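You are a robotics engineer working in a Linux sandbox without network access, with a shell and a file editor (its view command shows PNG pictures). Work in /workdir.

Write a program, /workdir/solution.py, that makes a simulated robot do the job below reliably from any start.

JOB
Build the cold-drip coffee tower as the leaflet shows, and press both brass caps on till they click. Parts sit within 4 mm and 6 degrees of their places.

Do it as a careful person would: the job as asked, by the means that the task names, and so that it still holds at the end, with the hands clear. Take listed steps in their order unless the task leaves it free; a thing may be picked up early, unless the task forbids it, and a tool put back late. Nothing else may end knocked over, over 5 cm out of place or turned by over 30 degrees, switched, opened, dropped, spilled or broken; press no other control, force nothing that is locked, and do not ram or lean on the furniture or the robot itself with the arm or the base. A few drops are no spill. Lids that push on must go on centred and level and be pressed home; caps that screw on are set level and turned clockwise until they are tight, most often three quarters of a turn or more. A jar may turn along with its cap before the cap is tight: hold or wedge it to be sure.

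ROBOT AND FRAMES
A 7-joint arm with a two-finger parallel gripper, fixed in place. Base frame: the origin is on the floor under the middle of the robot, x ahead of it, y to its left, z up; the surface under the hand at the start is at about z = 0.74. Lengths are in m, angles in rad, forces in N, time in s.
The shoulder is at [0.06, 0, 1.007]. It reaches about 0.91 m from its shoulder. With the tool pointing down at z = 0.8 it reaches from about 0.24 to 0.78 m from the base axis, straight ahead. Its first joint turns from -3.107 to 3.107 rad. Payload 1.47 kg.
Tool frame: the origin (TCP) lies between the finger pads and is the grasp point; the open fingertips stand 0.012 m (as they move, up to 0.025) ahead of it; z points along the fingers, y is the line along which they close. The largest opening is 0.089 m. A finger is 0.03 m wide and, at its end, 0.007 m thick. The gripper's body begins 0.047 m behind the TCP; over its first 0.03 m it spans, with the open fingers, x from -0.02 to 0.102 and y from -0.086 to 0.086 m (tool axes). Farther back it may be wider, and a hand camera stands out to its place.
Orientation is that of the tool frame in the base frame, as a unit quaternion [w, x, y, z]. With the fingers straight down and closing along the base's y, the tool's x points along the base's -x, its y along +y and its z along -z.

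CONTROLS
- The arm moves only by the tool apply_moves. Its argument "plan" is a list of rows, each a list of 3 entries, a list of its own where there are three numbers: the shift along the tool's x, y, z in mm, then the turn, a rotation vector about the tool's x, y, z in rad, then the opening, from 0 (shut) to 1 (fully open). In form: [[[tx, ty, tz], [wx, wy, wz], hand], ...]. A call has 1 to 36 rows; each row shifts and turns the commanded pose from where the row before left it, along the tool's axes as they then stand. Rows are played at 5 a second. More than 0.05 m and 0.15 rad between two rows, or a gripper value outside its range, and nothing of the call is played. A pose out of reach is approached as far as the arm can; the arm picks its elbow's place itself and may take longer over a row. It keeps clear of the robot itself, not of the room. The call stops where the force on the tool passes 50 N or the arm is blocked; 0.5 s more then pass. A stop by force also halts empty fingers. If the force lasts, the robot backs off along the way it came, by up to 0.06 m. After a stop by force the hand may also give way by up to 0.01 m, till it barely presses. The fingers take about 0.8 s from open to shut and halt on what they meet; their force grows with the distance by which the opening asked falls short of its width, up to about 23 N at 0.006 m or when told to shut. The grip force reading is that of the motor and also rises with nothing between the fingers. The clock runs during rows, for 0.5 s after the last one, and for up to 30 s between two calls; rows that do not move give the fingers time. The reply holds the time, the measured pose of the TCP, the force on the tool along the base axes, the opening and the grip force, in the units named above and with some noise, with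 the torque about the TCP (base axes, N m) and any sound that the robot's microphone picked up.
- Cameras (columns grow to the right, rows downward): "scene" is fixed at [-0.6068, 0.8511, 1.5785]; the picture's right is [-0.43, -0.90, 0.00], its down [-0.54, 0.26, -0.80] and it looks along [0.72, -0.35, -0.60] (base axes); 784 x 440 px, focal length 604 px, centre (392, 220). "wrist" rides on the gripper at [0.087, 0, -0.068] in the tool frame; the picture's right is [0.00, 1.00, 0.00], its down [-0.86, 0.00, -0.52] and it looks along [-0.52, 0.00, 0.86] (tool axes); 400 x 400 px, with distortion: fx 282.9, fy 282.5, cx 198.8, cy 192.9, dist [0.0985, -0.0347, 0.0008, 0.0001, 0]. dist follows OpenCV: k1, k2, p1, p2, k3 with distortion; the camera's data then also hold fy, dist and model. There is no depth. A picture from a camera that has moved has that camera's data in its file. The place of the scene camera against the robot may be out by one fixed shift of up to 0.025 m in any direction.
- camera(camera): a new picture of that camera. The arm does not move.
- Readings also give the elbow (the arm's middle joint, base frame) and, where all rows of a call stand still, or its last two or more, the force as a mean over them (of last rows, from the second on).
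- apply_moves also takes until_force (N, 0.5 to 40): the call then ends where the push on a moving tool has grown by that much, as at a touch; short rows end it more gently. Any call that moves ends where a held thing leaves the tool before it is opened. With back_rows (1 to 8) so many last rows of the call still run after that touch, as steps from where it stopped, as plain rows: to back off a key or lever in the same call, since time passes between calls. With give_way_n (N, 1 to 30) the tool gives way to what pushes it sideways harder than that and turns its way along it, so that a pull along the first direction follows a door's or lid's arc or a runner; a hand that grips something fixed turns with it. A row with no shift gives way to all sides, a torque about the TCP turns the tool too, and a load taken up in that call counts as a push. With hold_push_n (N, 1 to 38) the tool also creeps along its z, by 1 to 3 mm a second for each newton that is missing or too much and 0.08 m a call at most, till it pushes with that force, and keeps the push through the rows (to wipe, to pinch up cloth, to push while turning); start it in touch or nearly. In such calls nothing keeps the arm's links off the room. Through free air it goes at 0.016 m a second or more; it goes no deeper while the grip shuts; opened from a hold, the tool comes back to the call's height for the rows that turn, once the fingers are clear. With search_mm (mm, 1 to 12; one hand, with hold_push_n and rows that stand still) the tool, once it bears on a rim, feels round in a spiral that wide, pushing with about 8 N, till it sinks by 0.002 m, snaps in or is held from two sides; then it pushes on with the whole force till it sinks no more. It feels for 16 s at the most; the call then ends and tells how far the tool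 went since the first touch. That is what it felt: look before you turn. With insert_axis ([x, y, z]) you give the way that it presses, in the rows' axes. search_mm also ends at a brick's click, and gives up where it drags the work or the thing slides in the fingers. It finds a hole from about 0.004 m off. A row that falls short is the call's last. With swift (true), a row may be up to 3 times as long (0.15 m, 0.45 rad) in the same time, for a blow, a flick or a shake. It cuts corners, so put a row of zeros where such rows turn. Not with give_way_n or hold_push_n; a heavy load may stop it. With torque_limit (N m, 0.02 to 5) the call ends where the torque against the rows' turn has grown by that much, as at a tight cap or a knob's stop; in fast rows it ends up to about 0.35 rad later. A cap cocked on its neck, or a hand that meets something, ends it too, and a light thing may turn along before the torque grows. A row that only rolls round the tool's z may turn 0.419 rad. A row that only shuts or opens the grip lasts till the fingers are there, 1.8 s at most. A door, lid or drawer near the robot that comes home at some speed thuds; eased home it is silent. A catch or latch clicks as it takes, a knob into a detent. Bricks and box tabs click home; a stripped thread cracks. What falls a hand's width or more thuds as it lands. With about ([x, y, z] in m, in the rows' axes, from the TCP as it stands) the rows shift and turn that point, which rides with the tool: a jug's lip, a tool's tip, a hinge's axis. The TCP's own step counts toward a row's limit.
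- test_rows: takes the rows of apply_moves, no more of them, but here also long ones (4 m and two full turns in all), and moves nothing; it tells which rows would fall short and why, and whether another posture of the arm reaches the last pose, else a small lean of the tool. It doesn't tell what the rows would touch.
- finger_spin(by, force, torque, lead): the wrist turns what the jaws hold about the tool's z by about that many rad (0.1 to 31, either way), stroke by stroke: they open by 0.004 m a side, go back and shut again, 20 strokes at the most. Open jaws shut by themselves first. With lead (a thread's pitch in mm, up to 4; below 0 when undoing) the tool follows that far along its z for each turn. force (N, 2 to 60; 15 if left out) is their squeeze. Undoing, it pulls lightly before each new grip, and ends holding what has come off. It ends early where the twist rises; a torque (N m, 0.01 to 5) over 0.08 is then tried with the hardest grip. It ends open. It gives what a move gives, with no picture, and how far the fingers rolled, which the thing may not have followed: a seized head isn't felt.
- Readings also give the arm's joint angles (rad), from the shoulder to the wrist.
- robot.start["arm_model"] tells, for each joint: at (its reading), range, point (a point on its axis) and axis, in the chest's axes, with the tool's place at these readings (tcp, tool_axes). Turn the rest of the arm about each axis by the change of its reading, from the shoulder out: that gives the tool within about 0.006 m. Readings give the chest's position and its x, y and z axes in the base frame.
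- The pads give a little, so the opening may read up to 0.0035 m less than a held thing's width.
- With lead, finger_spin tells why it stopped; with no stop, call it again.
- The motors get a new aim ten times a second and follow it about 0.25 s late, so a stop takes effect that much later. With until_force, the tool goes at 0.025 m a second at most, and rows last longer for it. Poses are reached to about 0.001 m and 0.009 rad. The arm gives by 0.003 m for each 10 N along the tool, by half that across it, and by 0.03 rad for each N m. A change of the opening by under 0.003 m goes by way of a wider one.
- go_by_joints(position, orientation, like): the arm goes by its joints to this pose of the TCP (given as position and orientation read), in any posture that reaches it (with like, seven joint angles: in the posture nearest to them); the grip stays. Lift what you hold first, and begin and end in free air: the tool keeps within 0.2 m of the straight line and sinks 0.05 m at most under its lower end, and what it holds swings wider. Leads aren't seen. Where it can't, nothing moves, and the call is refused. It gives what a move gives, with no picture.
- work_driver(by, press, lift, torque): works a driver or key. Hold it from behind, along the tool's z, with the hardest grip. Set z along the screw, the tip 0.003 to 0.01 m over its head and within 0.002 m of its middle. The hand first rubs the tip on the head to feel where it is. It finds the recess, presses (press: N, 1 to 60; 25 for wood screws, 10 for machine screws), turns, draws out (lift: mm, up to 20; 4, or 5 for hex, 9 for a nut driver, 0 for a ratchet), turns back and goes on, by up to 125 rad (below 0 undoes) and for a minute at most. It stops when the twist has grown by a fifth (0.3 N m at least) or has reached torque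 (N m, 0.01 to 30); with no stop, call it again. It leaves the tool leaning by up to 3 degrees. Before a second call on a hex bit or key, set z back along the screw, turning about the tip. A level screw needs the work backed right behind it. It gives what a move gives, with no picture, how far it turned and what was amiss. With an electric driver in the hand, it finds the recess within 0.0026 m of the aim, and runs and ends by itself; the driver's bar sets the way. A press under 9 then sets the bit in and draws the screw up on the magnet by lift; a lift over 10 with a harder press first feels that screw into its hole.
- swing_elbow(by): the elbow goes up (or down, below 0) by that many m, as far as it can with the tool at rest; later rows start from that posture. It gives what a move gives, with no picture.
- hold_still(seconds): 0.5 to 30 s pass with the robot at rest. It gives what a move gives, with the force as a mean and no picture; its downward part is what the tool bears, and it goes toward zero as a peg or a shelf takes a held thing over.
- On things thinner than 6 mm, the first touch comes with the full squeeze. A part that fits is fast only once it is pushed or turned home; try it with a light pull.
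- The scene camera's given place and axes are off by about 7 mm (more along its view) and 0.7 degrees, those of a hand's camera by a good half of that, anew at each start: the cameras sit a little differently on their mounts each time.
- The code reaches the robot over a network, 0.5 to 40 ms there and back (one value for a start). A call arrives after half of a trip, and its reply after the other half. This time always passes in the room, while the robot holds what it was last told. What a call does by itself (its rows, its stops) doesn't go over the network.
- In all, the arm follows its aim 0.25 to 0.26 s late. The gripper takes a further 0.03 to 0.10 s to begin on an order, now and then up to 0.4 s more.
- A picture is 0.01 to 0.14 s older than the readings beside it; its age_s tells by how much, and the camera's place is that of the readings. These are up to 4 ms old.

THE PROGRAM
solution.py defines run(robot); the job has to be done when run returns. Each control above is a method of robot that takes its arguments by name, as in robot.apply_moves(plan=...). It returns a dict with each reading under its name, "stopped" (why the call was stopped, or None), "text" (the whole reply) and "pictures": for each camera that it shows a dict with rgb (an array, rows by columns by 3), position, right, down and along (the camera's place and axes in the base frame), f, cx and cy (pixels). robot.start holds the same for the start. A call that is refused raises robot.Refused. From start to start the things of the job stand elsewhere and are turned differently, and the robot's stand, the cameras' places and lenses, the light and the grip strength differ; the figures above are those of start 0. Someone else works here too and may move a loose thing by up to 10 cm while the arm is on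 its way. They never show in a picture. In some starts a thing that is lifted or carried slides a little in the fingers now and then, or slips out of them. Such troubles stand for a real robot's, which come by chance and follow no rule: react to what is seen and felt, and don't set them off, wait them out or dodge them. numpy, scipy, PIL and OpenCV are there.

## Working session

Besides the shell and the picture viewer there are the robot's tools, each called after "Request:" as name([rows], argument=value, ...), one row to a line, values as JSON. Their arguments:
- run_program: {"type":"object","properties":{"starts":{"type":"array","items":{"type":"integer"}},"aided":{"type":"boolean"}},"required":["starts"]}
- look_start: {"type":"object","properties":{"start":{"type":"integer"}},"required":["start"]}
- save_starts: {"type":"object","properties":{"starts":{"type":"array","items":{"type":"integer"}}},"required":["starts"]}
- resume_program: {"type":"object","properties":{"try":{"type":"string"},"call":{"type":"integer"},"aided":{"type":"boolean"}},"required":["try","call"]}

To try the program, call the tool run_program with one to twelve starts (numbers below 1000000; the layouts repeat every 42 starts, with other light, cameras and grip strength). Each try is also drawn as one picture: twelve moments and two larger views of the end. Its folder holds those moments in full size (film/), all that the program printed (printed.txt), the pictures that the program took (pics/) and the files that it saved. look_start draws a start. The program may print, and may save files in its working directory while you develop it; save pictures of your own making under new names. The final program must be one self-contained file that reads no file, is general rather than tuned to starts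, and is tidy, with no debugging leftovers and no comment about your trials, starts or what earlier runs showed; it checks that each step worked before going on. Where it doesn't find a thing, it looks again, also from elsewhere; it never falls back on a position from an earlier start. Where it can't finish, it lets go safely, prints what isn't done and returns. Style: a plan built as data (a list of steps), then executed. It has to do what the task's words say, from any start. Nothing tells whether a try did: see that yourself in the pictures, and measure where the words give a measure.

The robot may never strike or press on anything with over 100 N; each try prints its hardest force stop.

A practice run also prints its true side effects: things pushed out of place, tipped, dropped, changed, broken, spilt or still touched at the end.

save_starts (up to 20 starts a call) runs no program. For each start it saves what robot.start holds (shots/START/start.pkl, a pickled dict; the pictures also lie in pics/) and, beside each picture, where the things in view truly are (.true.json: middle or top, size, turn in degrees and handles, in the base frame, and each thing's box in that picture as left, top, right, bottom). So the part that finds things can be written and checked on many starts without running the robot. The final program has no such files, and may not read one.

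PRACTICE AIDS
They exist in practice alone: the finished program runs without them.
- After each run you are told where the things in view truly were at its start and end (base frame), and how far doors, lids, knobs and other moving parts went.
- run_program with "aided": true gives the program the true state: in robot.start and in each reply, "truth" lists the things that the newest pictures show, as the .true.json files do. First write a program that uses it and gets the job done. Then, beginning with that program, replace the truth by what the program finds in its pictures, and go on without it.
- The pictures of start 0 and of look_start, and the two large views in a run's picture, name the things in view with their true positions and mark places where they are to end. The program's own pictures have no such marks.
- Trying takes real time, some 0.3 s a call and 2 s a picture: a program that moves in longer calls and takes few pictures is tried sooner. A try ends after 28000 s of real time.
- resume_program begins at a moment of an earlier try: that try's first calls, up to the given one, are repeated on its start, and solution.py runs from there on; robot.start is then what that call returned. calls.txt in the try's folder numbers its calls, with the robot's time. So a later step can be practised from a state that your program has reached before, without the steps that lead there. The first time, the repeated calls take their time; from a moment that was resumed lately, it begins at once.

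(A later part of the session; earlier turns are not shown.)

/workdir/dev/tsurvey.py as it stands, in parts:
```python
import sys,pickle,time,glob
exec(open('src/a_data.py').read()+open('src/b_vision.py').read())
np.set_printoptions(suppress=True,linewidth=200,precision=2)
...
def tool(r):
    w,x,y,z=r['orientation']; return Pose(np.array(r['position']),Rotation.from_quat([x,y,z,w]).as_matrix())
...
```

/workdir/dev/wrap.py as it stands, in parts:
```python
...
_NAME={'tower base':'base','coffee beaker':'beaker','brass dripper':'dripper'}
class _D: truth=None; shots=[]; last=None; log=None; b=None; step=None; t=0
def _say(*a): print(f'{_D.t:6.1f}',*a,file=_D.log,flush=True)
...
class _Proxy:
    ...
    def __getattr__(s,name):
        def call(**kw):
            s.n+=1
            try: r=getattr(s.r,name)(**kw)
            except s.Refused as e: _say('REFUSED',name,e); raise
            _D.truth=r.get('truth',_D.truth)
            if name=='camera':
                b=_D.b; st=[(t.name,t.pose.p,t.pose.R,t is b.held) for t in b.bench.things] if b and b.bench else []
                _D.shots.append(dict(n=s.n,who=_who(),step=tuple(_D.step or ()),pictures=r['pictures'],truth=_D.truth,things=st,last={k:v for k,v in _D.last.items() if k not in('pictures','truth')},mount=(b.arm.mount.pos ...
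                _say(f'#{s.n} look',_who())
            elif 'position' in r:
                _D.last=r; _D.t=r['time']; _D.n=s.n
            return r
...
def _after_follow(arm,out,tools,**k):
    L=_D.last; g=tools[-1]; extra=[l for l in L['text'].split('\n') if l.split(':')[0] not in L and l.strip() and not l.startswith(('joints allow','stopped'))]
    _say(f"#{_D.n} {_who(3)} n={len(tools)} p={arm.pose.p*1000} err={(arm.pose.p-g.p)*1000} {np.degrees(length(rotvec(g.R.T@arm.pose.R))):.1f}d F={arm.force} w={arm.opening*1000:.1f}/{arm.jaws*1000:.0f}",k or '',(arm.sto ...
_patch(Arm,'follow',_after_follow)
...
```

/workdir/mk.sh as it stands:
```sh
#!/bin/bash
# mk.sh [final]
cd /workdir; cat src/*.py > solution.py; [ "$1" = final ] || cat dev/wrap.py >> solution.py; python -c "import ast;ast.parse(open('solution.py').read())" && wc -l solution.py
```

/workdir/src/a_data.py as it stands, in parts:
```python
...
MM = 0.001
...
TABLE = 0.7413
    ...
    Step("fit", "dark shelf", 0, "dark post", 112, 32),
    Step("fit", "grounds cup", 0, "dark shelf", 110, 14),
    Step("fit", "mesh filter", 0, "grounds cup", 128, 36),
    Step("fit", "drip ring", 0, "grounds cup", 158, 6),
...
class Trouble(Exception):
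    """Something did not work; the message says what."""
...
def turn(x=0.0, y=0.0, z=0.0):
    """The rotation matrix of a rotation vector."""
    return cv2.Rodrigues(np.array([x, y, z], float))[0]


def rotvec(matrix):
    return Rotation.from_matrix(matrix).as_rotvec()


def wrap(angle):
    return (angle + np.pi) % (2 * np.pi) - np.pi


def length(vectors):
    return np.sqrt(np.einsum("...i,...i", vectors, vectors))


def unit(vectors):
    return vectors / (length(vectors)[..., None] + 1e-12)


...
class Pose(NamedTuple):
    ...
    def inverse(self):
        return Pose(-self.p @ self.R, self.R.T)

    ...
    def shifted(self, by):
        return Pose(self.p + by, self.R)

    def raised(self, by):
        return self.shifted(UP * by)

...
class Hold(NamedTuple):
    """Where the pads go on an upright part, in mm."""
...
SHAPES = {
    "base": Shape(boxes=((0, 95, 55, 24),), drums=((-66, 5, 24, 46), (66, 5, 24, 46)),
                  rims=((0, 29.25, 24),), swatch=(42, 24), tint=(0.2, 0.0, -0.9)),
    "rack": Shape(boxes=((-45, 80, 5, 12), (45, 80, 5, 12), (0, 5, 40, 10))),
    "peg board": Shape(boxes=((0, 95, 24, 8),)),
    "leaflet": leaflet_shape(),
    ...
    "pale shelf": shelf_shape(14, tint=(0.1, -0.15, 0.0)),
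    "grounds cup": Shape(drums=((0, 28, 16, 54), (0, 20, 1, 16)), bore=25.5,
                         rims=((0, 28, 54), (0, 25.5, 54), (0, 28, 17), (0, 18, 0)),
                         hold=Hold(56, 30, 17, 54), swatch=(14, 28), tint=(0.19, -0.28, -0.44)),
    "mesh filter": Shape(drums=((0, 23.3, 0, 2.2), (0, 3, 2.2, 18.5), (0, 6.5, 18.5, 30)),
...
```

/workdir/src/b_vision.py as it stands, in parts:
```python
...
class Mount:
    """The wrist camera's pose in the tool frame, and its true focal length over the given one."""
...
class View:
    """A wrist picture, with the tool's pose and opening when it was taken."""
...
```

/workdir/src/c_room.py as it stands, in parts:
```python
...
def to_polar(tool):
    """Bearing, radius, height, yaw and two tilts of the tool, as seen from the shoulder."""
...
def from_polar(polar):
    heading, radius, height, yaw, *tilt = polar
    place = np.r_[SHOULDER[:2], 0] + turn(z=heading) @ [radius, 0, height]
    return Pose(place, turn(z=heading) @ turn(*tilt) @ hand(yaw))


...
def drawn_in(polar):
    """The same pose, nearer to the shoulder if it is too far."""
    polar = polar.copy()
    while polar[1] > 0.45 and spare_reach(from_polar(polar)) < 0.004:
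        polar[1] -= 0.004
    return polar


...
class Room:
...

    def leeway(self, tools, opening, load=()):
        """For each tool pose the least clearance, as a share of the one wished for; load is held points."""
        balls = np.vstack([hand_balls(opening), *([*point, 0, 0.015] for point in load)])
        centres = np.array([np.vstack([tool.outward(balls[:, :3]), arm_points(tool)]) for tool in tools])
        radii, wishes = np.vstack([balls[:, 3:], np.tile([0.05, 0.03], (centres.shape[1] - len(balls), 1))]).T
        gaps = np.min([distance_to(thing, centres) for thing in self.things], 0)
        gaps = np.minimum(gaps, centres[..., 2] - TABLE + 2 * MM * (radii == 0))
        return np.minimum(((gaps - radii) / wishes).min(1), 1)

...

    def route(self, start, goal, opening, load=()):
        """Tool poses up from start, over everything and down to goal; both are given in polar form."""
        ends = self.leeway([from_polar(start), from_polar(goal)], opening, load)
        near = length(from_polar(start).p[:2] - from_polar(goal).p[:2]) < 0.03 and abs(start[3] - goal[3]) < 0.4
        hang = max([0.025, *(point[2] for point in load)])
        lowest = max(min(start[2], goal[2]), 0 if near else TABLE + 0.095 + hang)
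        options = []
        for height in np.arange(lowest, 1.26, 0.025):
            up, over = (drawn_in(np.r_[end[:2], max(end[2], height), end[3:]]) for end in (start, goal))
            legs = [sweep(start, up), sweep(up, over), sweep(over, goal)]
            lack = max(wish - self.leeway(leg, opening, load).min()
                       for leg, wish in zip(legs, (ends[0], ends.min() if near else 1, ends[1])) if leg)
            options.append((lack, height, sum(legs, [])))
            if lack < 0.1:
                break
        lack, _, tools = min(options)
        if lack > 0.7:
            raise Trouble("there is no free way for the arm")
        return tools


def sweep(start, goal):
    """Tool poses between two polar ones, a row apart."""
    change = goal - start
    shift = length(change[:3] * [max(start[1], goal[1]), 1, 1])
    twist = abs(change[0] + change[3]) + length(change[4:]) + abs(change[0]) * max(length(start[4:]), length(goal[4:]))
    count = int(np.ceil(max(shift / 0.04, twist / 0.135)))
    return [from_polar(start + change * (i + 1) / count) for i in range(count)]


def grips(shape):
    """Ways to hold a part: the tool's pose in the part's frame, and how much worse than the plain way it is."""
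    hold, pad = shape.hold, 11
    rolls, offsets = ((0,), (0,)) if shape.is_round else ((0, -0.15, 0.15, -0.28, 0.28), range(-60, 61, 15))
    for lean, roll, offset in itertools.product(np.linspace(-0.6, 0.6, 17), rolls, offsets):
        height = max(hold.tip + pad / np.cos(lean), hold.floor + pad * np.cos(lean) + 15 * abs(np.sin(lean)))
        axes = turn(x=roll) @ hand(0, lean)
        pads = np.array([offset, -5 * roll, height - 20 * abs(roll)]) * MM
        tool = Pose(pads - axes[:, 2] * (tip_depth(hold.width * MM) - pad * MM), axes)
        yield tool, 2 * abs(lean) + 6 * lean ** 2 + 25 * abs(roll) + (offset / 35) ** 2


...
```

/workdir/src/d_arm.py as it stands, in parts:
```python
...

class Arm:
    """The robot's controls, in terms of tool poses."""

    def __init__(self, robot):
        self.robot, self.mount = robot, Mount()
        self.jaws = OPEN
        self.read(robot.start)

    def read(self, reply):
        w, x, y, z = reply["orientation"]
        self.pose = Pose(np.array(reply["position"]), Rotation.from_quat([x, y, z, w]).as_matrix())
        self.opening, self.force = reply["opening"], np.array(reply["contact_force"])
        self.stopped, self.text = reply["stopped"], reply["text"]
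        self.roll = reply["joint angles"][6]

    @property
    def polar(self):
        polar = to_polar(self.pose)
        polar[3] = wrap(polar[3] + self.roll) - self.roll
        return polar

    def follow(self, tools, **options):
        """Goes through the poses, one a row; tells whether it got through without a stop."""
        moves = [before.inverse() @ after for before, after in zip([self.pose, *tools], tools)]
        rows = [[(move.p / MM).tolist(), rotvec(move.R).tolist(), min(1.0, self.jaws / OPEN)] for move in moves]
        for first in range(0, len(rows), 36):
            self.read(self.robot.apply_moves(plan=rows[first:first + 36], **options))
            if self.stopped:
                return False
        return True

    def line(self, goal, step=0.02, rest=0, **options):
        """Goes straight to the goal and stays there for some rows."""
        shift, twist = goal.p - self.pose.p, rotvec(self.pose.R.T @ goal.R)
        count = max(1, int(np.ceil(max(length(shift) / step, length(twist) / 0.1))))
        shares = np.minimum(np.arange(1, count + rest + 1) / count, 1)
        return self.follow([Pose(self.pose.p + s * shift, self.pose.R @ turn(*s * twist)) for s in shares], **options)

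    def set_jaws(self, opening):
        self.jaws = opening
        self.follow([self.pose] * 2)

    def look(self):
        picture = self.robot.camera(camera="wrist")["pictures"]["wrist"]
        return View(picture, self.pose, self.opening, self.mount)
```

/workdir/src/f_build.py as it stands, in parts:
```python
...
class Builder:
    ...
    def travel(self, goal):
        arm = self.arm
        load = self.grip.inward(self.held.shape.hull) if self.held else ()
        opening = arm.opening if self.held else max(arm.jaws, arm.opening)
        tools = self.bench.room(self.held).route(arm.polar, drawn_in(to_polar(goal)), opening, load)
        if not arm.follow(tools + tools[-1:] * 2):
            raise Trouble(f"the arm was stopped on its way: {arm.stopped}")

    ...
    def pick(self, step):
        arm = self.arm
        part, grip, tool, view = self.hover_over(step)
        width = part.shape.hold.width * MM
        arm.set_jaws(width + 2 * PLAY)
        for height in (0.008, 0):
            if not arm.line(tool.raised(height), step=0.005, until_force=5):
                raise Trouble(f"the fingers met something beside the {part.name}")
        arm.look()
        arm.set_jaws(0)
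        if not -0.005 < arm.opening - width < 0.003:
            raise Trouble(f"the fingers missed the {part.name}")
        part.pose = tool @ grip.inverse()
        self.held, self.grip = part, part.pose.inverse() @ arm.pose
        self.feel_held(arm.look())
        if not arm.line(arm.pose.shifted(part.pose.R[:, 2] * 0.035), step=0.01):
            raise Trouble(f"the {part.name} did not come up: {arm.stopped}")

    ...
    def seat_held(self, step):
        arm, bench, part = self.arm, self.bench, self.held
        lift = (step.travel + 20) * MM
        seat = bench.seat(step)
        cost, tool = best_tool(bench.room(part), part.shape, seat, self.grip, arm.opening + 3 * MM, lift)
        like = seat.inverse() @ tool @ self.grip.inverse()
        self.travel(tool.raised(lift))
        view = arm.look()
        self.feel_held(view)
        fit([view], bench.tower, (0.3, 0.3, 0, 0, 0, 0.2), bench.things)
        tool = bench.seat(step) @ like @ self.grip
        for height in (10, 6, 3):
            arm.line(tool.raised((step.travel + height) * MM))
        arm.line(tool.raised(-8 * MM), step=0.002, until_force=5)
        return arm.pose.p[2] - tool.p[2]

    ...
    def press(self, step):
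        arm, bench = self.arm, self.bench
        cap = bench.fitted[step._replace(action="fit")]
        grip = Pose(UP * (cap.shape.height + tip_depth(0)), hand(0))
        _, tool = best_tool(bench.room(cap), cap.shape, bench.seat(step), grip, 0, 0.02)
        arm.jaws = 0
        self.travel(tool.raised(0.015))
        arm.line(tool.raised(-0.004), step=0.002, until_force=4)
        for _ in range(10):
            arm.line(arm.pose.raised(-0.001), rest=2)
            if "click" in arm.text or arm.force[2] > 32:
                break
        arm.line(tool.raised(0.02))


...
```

```bash
cd /workdir && cat > ed.py <<'E'
def sub(f,*pairs):
    f='/workdir/'+f; s=open(f).read()
    for o,n in zip(pairs[::2],pairs[1::2]):
        assert s.count(o)==1,(s.count(o),o); s=s.replace(o,n)
    open(f,'w').write(s)
def span(f,a,b,new):
    f='/workdir/'+f; s=open(f).read(); assert s.count(a)==1,(s.count(a),a); i=s.index(a); j=len(s) if b is None else s.index(b,i+len(a)); open(f,'w').write(s[:i]+new+s[j:])
E
python - <<'E'
from ed import *
sub('src/a_data.py','0.7413','0.7414','"dark shelf", 110, 14','"dark shelf", 106, 18','"grounds cup", 128, 36','"grounds cup", 129, 31','158, 6','154, 6','222, 10','220, 12','290, 6','288, 6',
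 'drums=((0, 28, 16, 54), (0, 20, 1, 16))','drums=((0, 28, 18, 54), (0, 20, 1, 18))','(0, 28, 17)','(0, 28, 18)','Hold(56, 30, 17, 54)','Hold(56, 30, 21, 54)')
sub('src/c_room.py','def leeway(self, tools, opening, load=()):','def leeway(self, tools, opening, load=(), margin=0.0):','/ wishes).min(1)','/ (wishes + margin)).min(1)','[*point, 0, 0.015]','[*point, 0, 0.005]')
span('src/c_room.py','    def route(','def grips(','''    def route(self, start, goal, opening, load=()):
        """Tool poses up from start, over everything and down to goal; both are given in polar form."""
        def leeway(*corners):
            tools = [from_polar(corners[0]), *sweep(corners[0], corners[-1], 4)]
            return self.leeway(tools, opening, load, margin=0.015).min()

        near = length(from_polar(start).p[:2] - from_polar(goal).p[:2]) < 0.03 and abs(start[3] - goal[3]) < 0.4
        wishes = leeway(start), min(leeway(start), leeway(goal)) if near else 1, leeway(goal)
        hang = max([0.025, *(point[2] for point in load)])
        lowest = max(min(start[2], goal[2]), 0 if near else TABLE + 0.095 + hang)
        options = []
        for height in np.arange(lowest, 1.26, 0.025):
            up, over = (drawn_in(np.r_[end[:2], max(end[2], height), end[3:]]) for end in (start, goal))
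            legs = (start, up), (up, over), (over, goal)
            options.append((max(wish - leeway(*leg) for leg, wish in zip(legs, wishes)), height, legs))
            if options[-1][0] < 0.1:
                break
        lack, _, legs = min(options)
        if lack > 0.6:
            raise Trouble("there is no free way for the arm")
        return [tool for leg in legs for tools in [sweep(*leg)] for tool in tools + tools[-1:]]


def sweep(start, goal, per_row=1):
    """Tool poses from one polar pose to another, as far apart as the rows of a call may be."""
    change = goal - start
    shift = length(change[:3] * [max(start[1], goal[1]), 1, 1])
    twist = abs(change[0] + change[3]) + length(change[4:]) + abs(change[0]) * max(length(start[4:]), length(goal[4:]))
    count = per_row * int(np.ceil(max(shift / 0.04, twist / 0.13)))
    return [from_polar(start + change * (i + 1) / count) for i in range(count)]


''')
span('src/d_arm.py','class Arm:',None,'''class Arm:
    """The robot's controls, in terms of tool poses."""

    def __init__(self, robot):
        self.robot, self.mount = robot, Mount()
        self.jaws = OPEN
        self.sounds = []
        self.read(robot.start)
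        self.aim = self.pose  # the commanded pose

    def read(self, reply):
        w, x, y, z = reply["orientation"]
        self.pose = Pose(np.array(reply["position"]), Rotation.from_quat([x, y, z, w]).as_matrix())
        self.force = np.array(reply.get("mean force", reply["contact_force"]))
        self.opening, self.stopped = reply["opening"], reply["stopped"]
        self.roll = reply["joint angles"][6]
        if reply.get("heard"):
            self.sounds.append(str(reply["heard"]))

    @property
    def polar(self):
        polar = to_polar(self.aim)
        polar[3] = wrap(polar[3] + self.roll) - self.roll
        return polar

    def follow(self, tools, **options):
        """Commands the poses, one a row; tells whether the arm got through without a stop."""
        for first in range(0, len(tools), 36):
            path = [self.aim, *tools[first:first + 36]]
            moves = [before.inverse() @ after for before, after in zip(path, path[1:])]
            rows = [[(move.p / MM).tolist(), rotvec(move.R).tolist(), min(1.0, self.jaws / OPEN)] for move in moves]
            self.read(self.robot.apply_moves(plan=rows, **options))
            self.aim = path[-1]
            lag = self.pose.p - self.aim.p
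            if self.stopped and "on the row's line" in self.stopped:
                way = unit(path[-1].p - path[0].p)
                self.aim = self.aim.shifted(way * (way @ lag))
            elif self.stopped or length(lag) > (5 + length(self.force)) * MM:
                self.aim = self.pose
            elif length(self.force) < 2 and len(rows) > 3:
                self.aim = Pose(self.aim.p + 0.3 * lag, self.aim.R @ turn(*0.3 * rotvec(self.aim.R.T @ self.pose.R)))
            if self.stopped:
                return False
        return True

    def line(self, goal, step=0.02, rest=0, **options):
        """Goes straight to the goal and stays there for some rows."""
        shift, twist = goal.p - self.aim.p, rotvec(self.aim.R.T @ goal.R)
        count = max(1, int(np.ceil(max(length(shift) / step, length(twist) / 0.1))))
        shares = np.minimum(np.arange(1, count + rest + 1) / count, 1)
        return self.follow([Pose(self.aim.p + s * shift, self.aim.R @ turn(*s * twist)) for s in shares], **options)

    def ease(self, goal, until_force=5):
        """Goes gently to the goal or to a touch, making up for how far the tool is off its aim."""
        amended = Pose(goal.p + self.aim.p - self.pose.p, goal.R @ self.pose.R.T @ self.aim.R)
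        return self.line(amended, step=0.002, until_force=until_force)

    def set_jaws(self, opening):
        self.jaws = opening
        self.follow([self.aim] * 2)

    def look(self):
        picture = self.robot.camera(camera="wrist")["pictures"]["wrist"]
        return View(picture, self.pose, self.opening, self.mount)


''')
sub('src/f_build.py','''        if not arm.follow(tools + tools[-1:] * 2):''','''        if not arm.follow(tools + tools[-1:]):''',
'''        for height in (0.008, 0):
            if not arm.line(tool.raised(height), step=0.005, until_force=5):
                raise Trouble(f"the fingers met something beside the {part.name}")
''','''        if not (arm.line(tool.raised(0.005), step=0.005, until_force=5) and arm.ease(tool)):
            raise Trouble(f"the fingers met something beside the {part.name}")
''','''        for height in (10, 6, 3):
            arm.line(tool.raised((step.travel + height) * MM))
        arm.line(tool.raised(-8 * MM), step=0.002, until_force=5)
''','''        arm.line(tool.raised((step.travel + 8) * MM))
        for height in (5, 2):
            arm.ease(tool.raised((step.travel + height) * MM))
        arm.ease(tool.raised(-8 * MM))
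''')
span('src/f_build.py','        arm.line(tool.raised(-0.004), step','        arm.line(tool.raised(0.02))','        arm.ease(tool.raised(-0.012), until_force=10)\n')
sub('dev/wrap.py',"' '.join(extra)[:200])","' '.join(extra)[:200],'HEARD '+str(L['heard']) if L.get('heard') else '')",
"            _D.truth=r.get('truth',_D.truth)\n","""            _D.truth=r.get('truth',_D.truth)
            for x in r.get('truth',[]):
                old=_D.seen.setdefault(x['name'],[]); nm=_NAME.get(x['name'],x['name']); c=np.array(x['centre']); k=min(range(len(old)),key=lambda i:length(old[i]-c),default=None)
                if k is None or (length(old[k]-c)>.004 and nm in SHAPES and len(old)<SHAPES[nm].count): old.append(c); continue
                if length(old[k]-c)>.003 and nm in SHAPES and not (_D.b.held and _D.b.held.name==nm): _say(f'#{s.n} TRUTH MOVED',nm,(c-old[k])*1000,'to',c*1000,'tilt',x['tilt'])
                old[k]=c
""","class _D: ","class _D: seen={}; ")
E
./mk.sh
```

```text
1197 solution.py
```

Request:
run_program(starts=[3,6,11,12,13,22], aided=true)

```text
start 3: the program ran to its end; ended at 430 s after 296 calls; force stops 0; side effects: none; picture: runs/011_start3/film.png
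truly, at the start (base frame, m): tower base middle [0.401, 0.431, 0.764], turned -52.0 degrees; coffee beaker middle [0.185, 0.446, 0.781], turned -51.0 degrees; dark post middle [0.555, 0.23, 0.809], turned -45.0 degrees; pale post middle [0.626, 0.301, 0.8], turned -45.0 degrees; dark post middle [0.59, 0.265, 0.809], turned -45.0 degrees; pale post middle [0.661, 0.336, 0.8], turned -45.0 degrees; dark shelf middle [0.23, 0.553, 0.759], turned -39.0 degrees; pale shelf middle [0.288, 0.624, 0.759], turned -39.0 degrees; grounds cup middle [0.22, 0.35, 0.769], turned -64.0 degrees; mesh filter middle [0.476, 0.522, 0.756], turned -21.0 degrees; drip ring middle [0.383, 0.26, 0.75], turned -52.0 degrees; brass dripper middle [0.468, 0.219, 0.76], turned 111.0 degrees; water flask middle [0.591, 0.393, 0.779], turned 113.0 degrees; flask lid middle [0.126, 0.51, 0.755], turned 11.0 degrees; brass cap middle [0.139, 0.395, 0.749], turned -141.0 degrees; brass cap middle [0.605, 0.203, 0.75], turned -167.0 degrees
truly, at the end (base frame, m): tower base middle [0.401, 0.431, 0.764], turned -52.0 degrees; coffee beaker middle [0.4, 0.431, 0.798], turned -73.0 degrees; dark post middle [0.442, 0.379, 0.826], turned -16.0 degrees; pale post middle [0.36, 0.483, 0.912], turned -57.0 degrees; dark post middle [0.36, 0.483, 0.826], turned -17.0 degrees; pale post middle [0.442, 0.38, 0.912], turned -117.0 degrees; dark shelf middle [0.229, 0.553, 0.759], turned -39.0 degrees; pale shelf middle [0.401, 0.432, 0.947], turned 128.0 degrees; grounds cup middle [0.4, 0.431, 0.846], turned -85.0 degrees; mesh filter middle [0.4, 0.431, 0.857], turned 105.0 degrees; drip ring middle [0.4, 0.431, 0.875], turned -32.0 degrees; brass dripper middle [0.4, 0.432, 0.951], turned 129.0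 degrees; water flask middle [0.4, 0.432, 0.994], turned -128.0 degrees; flask lid middle [0.4, 0.433, 1.038], turned -21.0 degrees; brass cap middle [0.36, 0.483, 0.962], turned -162.0 degrees; brass cap middle [0.442, 0.38, 0.962], turned -178.0 degrees
no dark shelf is in sight
no dark shelf is in sight
no dark shelf is in sight
t 430.2 pics 82 cpu 24

start 6: the program ran to its end; ended at 450 s after 317 calls; force stops 0; side effects: none; picture: runs/011_start6/film.png
truly, at the start (base frame, m): tower base middle [0.401, 0.35, 0.764], turned 138.0 degrees; coffee beaker middle [0.266, 0.283, 0.781], turned 78.0 degrees; dark post middle [0.534, 0.172, 0.809], turned -38.0 degrees; pale post middle [0.595, 0.251, 0.8], turned -38.0 degrees; dark post middle [0.564, 0.212, 0.809], turned -38.0 degrees; pale post middle [0.625, 0.291, 0.8], turned -38.0 degrees; dark shelf middle [0.274, 0.572, 0.759], turned 126.0 degrees; pale shelf middle [0.482, 0.469, 0.747], turned -18.0 degrees; grounds cup middle [0.151, 0.379, 0.769], turned 49.0 degrees; mesh filter middle [0.228, 0.41, 0.756], turned 50.0 degrees; drip ring middle [0.324, 0.213, 0.75], turned -37.0 degrees; brass dripper middle [0.412, 0.195, 0.76], turned 150.0 degrees; water flask middle [0.583, 0.375, 0.779], turned -57.0 degrees; flask lid middle [0.083, 0.455, 0.755], turned -141.0 degrees; brass cap middle [0.502, 0.255, 0.75], turned -91.0 degrees; brass cap middle [0.443, 0.141, 0.75], turned -162.0 degrees
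truly, at the end (base frame, m): tower base middle [0.401, 0.35, 0.764], turned 138.0 degrees; coffee beaker middle [0.401, 0.351, 0.798], turned 69.0 degrees; pale post middle [0.352, 0.395, 0.916], turned -40.0 degrees; dark post middle [0.352, 0.395, 0.826], turned -9.0 degrees; dark shelf middle [0.401, 0.351, 0.859], turned 138.0 degrees; pale shelf middle [0.4, 0.351, 0.951], turned -42.0 degrees; grounds cup middle [0.402, 0.351, 0.874], turned 16.0 degrees; drip ring middle [0.402, 0.35, 0.903], turned 1.0 degrees; brass dripper middle [0.401, 0.351, 0.955], turned 169.0 degrees; water flask middle [0.401, 0.351, 0.998], turned 91.0 degrees; flask lid middle [0.402, 0.351, 1.042], turned -170.0 degrees; brass cap middle [0.45, 0.306, 0.966], turned -33.0 degrees; brass cap middle [0.352, 0.395, 0.966], turned -130.0 degrees; peg board middle [0.579, 0.232, 0.752], turned -38.0 degrees
the beaker is not where it was
t 449.9 pics 88 cpu 24

start 11: the program ran to its end; ended at 426 s after 296 calls; force stops 0; side effects: none; picture: runs/011_start11/film.png
truly, at the start (base frame, m): tower base middle [0.324, 0.479, 0.764], turned -50.0 degrees; coffee beaker middle [0.077, 0.48, 0.781], turned -102.0 degrees; dark post middle [0.439, 0.275, 0.809], turned -41.0 degrees; pale post middle [0.505, 0.35, 0.8], turned -41.0 degrees; dark post middle [0.472, 0.312, 0.809], turned -41.0 degrees; pale post middle [0.539, 0.387, 0.8], turned -41.0 degrees; dark shelf middle [0.135, 0.602, 0.759], turned 99.0 degrees; pale shelf middle [0.206, 0.685, 0.759], turned -48.0 degrees; grounds cup middle [0.201, 0.414, 0.769], turned -63.0 degrees; mesh filter middle [0.215, 0.315, 0.756], turned 148.0 degrees; drip ring middle [0.363, 0.189, 0.75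], turned 109.0 degrees; brass dripper middle [0.499, 0.229, 0.759], turned -78.0 degrees; water flask middle [0.656, 0.386, 0.777], turned 75.0 degrees; flask lid middle [-0.001, 0.553, 0.755], turned -47.0 degrees; brass cap middle [0.262, 0.359, 0.75], turned 37.0 degrees; brass cap middle [0.46, 0.393, 0.75], turned -27.0 degrees
truly, at the end (base frame, m): tower base middle [0.324, 0.479, 0.764], turned -50.0 degrees; coffee beaker middle [0.324, 0.479, 0.798], turned -131.0 degrees; dark post middle [0.366, 0.429, 0.826], turned -16.0 degrees; pale post middle [0.281, 0.53, 0.912], turned -12.0 degrees; dark post middle [0.281, 0.53, 0.826], turned -11.0 degrees; pale post middle [0.367, 0.429, 0.912], turned -12.0 degrees; dark shelf middle [0.135, 0.602, 0.759], turned 99.0 degrees; pale shelf middle [0.323, 0.48, 0.947], turned 131.0 degrees; grounds cup middle [0.322, 0.479, 0.846], turned -84.0 degrees; drip ring middle [0.322, 0.479, 0.875], turned 139.0 degrees; brass dripper middle [0.323, 0.48, 0.951], turned -67.0 degrees; water flask middle [0.323, 0.48, 0.994], turned 95.0 degrees; flask lid middle [0.323, 0.481, 1.038], turned -78.0 degrees; brass cap middle [0.367, 0.429, 0.962], turned 98.0 degrees; brass cap middle [0.281, 0.53, 0.962], turned 43.0 degrees; coffee tower leaflet middle [0.506, 0.626, 0.873], turned -43.0 degrees
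no dark shelf is in sight
no dark shelf is in sight
no dark shelf is in sight
t 426.3 pics 82 cpu 24

start 12: the program ran to its end; ended at 435 s after 297 calls; force stops 0; side effects: none; picture: runs/011_start12/film.png
truly, at the start (base frame, m): tower base middle [0.405, 0.472, 0.764], turned -44.0 degrees; coffee beaker middle [0.063, 0.496, 0.78], turned 48.0 degrees; dark post middle [0.528, 0.337, 0.809], turned -53.0 degrees; pale post middle [0.608, 0.396, 0.8], turned -53.0 degrees; dark post middle [0.568, 0.367, 0.809], turned -53.0 degrees; pale post middle [0.648, 0.426, 0.8], turned -53.0 degrees; dark shelf middle [0.221, 0.619, 0.759], turned -43.0 degrees; pale shelf middle [0.284, 0.686, 0.759], turned -43.0 degrees; grounds cup middle [0.206, 0.429, 0.769], turned 62.0 degrees; mesh filter middle [0.445, 0.293, 0.756], turned -176.0 degrees; drip ring middle [0.309, 0.302, 0.75], turned 152.0 degrees; brass dripper middle [0.474, 0.562, 0.76], turned 174.0 degrees; water flask middle [0.402, 0.211, 0.779], turned -114.0 degrees; flask lid middle [0.162, 0.528, 0.755], turned -99.0 degrees; brass cap middle [0.314, 0.402, 0.75], turned -157.0 degrees; brass cap middle [0.242, 0.361, 0.75], turned -177.0 degrees
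truly, at the end (base frame, m): tower base middle [0.405, 0.472, 0.764], turned -44.0 degrees; coffee beaker middle [0.404, 0.471, 0.798], turned 73.0 degrees; dark post middle [0.452, 0.426, 0.826], turned -48.0 degrees; pale post middle [0.358, 0.519, 0.912], turned -67.0 degrees; dark post middle [0.358, 0.518, 0.826], turned -27.0 degrees; pale post middle [0.452, 0.426, 0.912], turned -47.0 degrees; dark shelf middle [0.22, 0.619, 0.759], turned -43.0 degrees; pale shelf middle [0.404, 0.473, 0.947], turned 136.0 degrees; grounds cup middle [0.405, 0.473, 0.846], turned 47.0 degrees; drip ring middle [0.405, 0.473, 0.875], turned 157.0 degrees; brass dripper middle [0.403, 0.473, 0.951], turned 150.0 degrees; water flask middle [0.404, 0.473, 0.994], turned -90.0 degrees; flask lid middle [0.404, 0.474, 1.038], turned -23.0 degrees; brass cap middle [0.452, 0.426, 0.962], turned 59.0 degrees; brass cap middle [0.358, 0.519, 0.962], turned 179.0 degrees; coffee tower leaflet middle [0.545, 0.73, 0.873], turned -42.0 degrees
no dark shelf is in sight
no dark shelf is in sight
no dark shelf is in sight
t 435.4 pics 82 cpu 25

start 13: the program ran to its end; ended at 436 s after 298 calls; force stops 0; side effects: none; picture: runs/011_start13/film.png
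truly, at the start (base frame, m): tower base middle [0.328, 0.44, 0.764], turned -141.0 degrees; coffee beaker middle [0.121, 0.418, 0.781], turned 0.0 degrees; dark post middle [0.509, 0.216, 0.809], turned -46.0 degrees; pale post middle [0.582, 0.286, 0.8], turned -46.0 degrees; dark post middle [0.545, 0.251, 0.809], turned -46.0 degrees; pale post middle [0.618, 0.32, 0.8], turned -46.0 degrees; dark shelf middle [0.198, 0.572, 0.759], turned -70.0 degrees; pale shelf middle [0.27, 0.657, 0.757], turned 132.0 degrees; grounds cup middle [0.166, 0.333, 0.769], turned -136.0 degrees; mesh filter middle [0.259, 0.294, 0.756], turned 159.0 degrees; drip ring middle [0.331, 0.205, 0.75], turned 112.0 degrees; brass dripper middle [0.414, 0.371, 0.76], turned -52.0 degrees; water flask middle [0.42, 0.27, 0.779], turned -145.0 degrees; flask lid middle [0.045, 0.516, 0.755], turned 69.0 degrees; brass cap middle [0.395, 0.123, 0.75], turned -142.0 degrees; brass cap middle [0.464, 0.175, 0.75], turned -85.0 degrees
truly, at the end (base frame, m): tower base middle [0.328, 0.44, 0.764], turned -141.0 degrees; coffee beaker middle [0.328, 0.441, 0.798], turned -22.0 degrees; dark post middle [0.276, 0.399, 0.826], turned -18.0 degrees; pale post middle [0.38, 0.482, 0.912], turned -48.0 degrees; dark post middle [0.38, 0.481, 0.826], turned -8.0 degrees; pale post middle [0.276, 0.399, 0.912], turned -17.0 degrees; dark shelf middle [0.198, 0.572, 0.759], turned -70.0 degrees; pale shelf middle [0.328, 0.442, 0.947], turned -141.0 degrees; grounds cup middle [0.328, 0.44, 0.846], turned -149.0 degrees; drip ring middle [0.328, 0.441, 0.875], turned 96.0 degrees; brass dripper middle [0.329, 0.442, 0.951], turned 67.0 degrees; water flask middle [0.329, 0.442, 0.994],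 turned 134.0 degrees; flask lid middle [0.329, 0.442, 1.038], turned 37.0 degrees; brass cap middle [0.38, 0.482, 0.962], turned -104.0 degrees; brass cap middle [0.276, 0.399, 0.962], turned 173.0 degrees; shelf rest middle [0.208, 0.59, 0.747], turned -54.0 degrees
the beaker is not where it was
no dark shelf is in sight
no dark shelf is in sight
no dark shelf is in sight
t 436.3 pics 83 cpu 23

start 22: the program ran to its end; ended at 231 s after 153 calls; force stops 0; side effects: cd carafe is still touched; picture: runs/011_start22/film.png
truly, at the start (base frame, m): tower base middle [0.414, 0.435, 0.764], turned -45.0 degrees; coffee beaker middle [0.209, 0.433, 0.781], turned -44.0 degrees; dark post middle [0.565, 0.238, 0.809], turned -50.0 degrees; pale post middle [0.641, 0.303, 0.8], turned -50.0 degrees; dark post middle [0.603, 0.27, 0.809], turned -50.0 degrees; pale post middle [0.679, 0.335, 0.8], turned -50.0 degrees; dark shelf middle [0.22, 0.562, 0.759], turned 133.0 degrees; pale shelf middle [0.402, 0.612, 0.757], turned -49.0 degrees; grounds cup middle [0.416, 0.281, 0.769], turned 146.0 degrees; mesh filter middle [0.314, 0.327, 0.756], turned -109.0 degrees; drip ring middle [0.451, 0.182, 0.75], turned 100.0 degrees; brass dripper middle [0.518, 0.491, 0.76], turned -2.0 degrees; water flask middle [0.589, 0.387, 0.779], turned -137.0 degrees; flask lid middle [0.099, 0.483, 0.755], turned -72.0 degrees; brass cap middle [0.275, 0.404, 0.75], turned 33.0 degrees; brass cap middle [0.496, 0.296, 0.75], turned -100.0 degrees
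truly, at the end (base frame, m): tower base middle [0.414, 0.435, 0.764], turned -45.0 degrees; coffee beaker middle [0.211, 0.439, 0.769], turned -125.0 degrees; dark post middle [0.46, 0.388, 0.826], turned -35.0 degrees; pale post middle [0.367, 0.481, 0.913], turned -55.0 degrees; dark post middle [0.367, 0.481, 0.826], turned -55.0 degrees; pale post middle [0.461, 0.388, 0.913], turned -35.0 degrees; dark shelf middle [0.22, 0.562, 0.759], turned 133.0 degrees; pale shelf middle [0.402, 0.612, 0.757], turned -49.0 degrees; grounds cup middle [0.413, 0.435, 0.786], turned 166.0 degrees; mesh filter middle [0.314, 0.327, 0.756], turned -109.0 degrees; drip ring middle [0.413, 0.432, 0.818], turned 134.0 degrees; brass dripper middle [0.518, 0.491, 0.76], turned -2.0 degrees; water flask middle [0.589, 0.387, 0.779], turned -137.0 degrees; flask lid middle [0.099, 0.483, 0.755], turned -72.0 degrees; brass cap middle [0.275, 0.404, 0.75], turned 33.0 degrees; shelf rest middle [0.29, 0.601, 0.747], turned -45.0 degrees
no beaker is in sight
no beaker is in sight
no beaker is in sight
no dark shelf is in sight
no dark shelf is in sight
no dark shelf is in sight
the mesh filter is not where it was
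no mesh filter is in sight
no mesh filter is in sight
no pale shelf is in sight
no pale shelf is in sight
no pale shelf is in sight
the fingers met something beside the brass cap
the fingers met something beside the brass cap
the fingers met something beside the brass cap
un
    try: _run(_Proxy(robot))
         ~~~~^^^^^^^^^^^^^^^
  File "solution.py", line 1117, in run
    getattr(builder, step.action)(step)
    ~~~~~~~~~~~~~~~~~~~~~~~~~~~~~^^^^^^
  File "solution.py", line 1186, in _new
    _D.step=step; _say('==',*step[:3]); return old(self,step,*a,**k)
                                               ~~~^^^^^^^^^^^^^^^^^^
  File "solution.py", line 1102, in press
    cap = bench.fitted[step._replace(action="fit")]
          ~~~~~~~~~~~~^^^^^^^^^^^^^^^^^^^^^^^^^^^^^
KeyError: Step(action='fit', part='brass cap', side=1, on='pale post', height=216, travel=10)

t 231.3 pics 46 cpu 18
```

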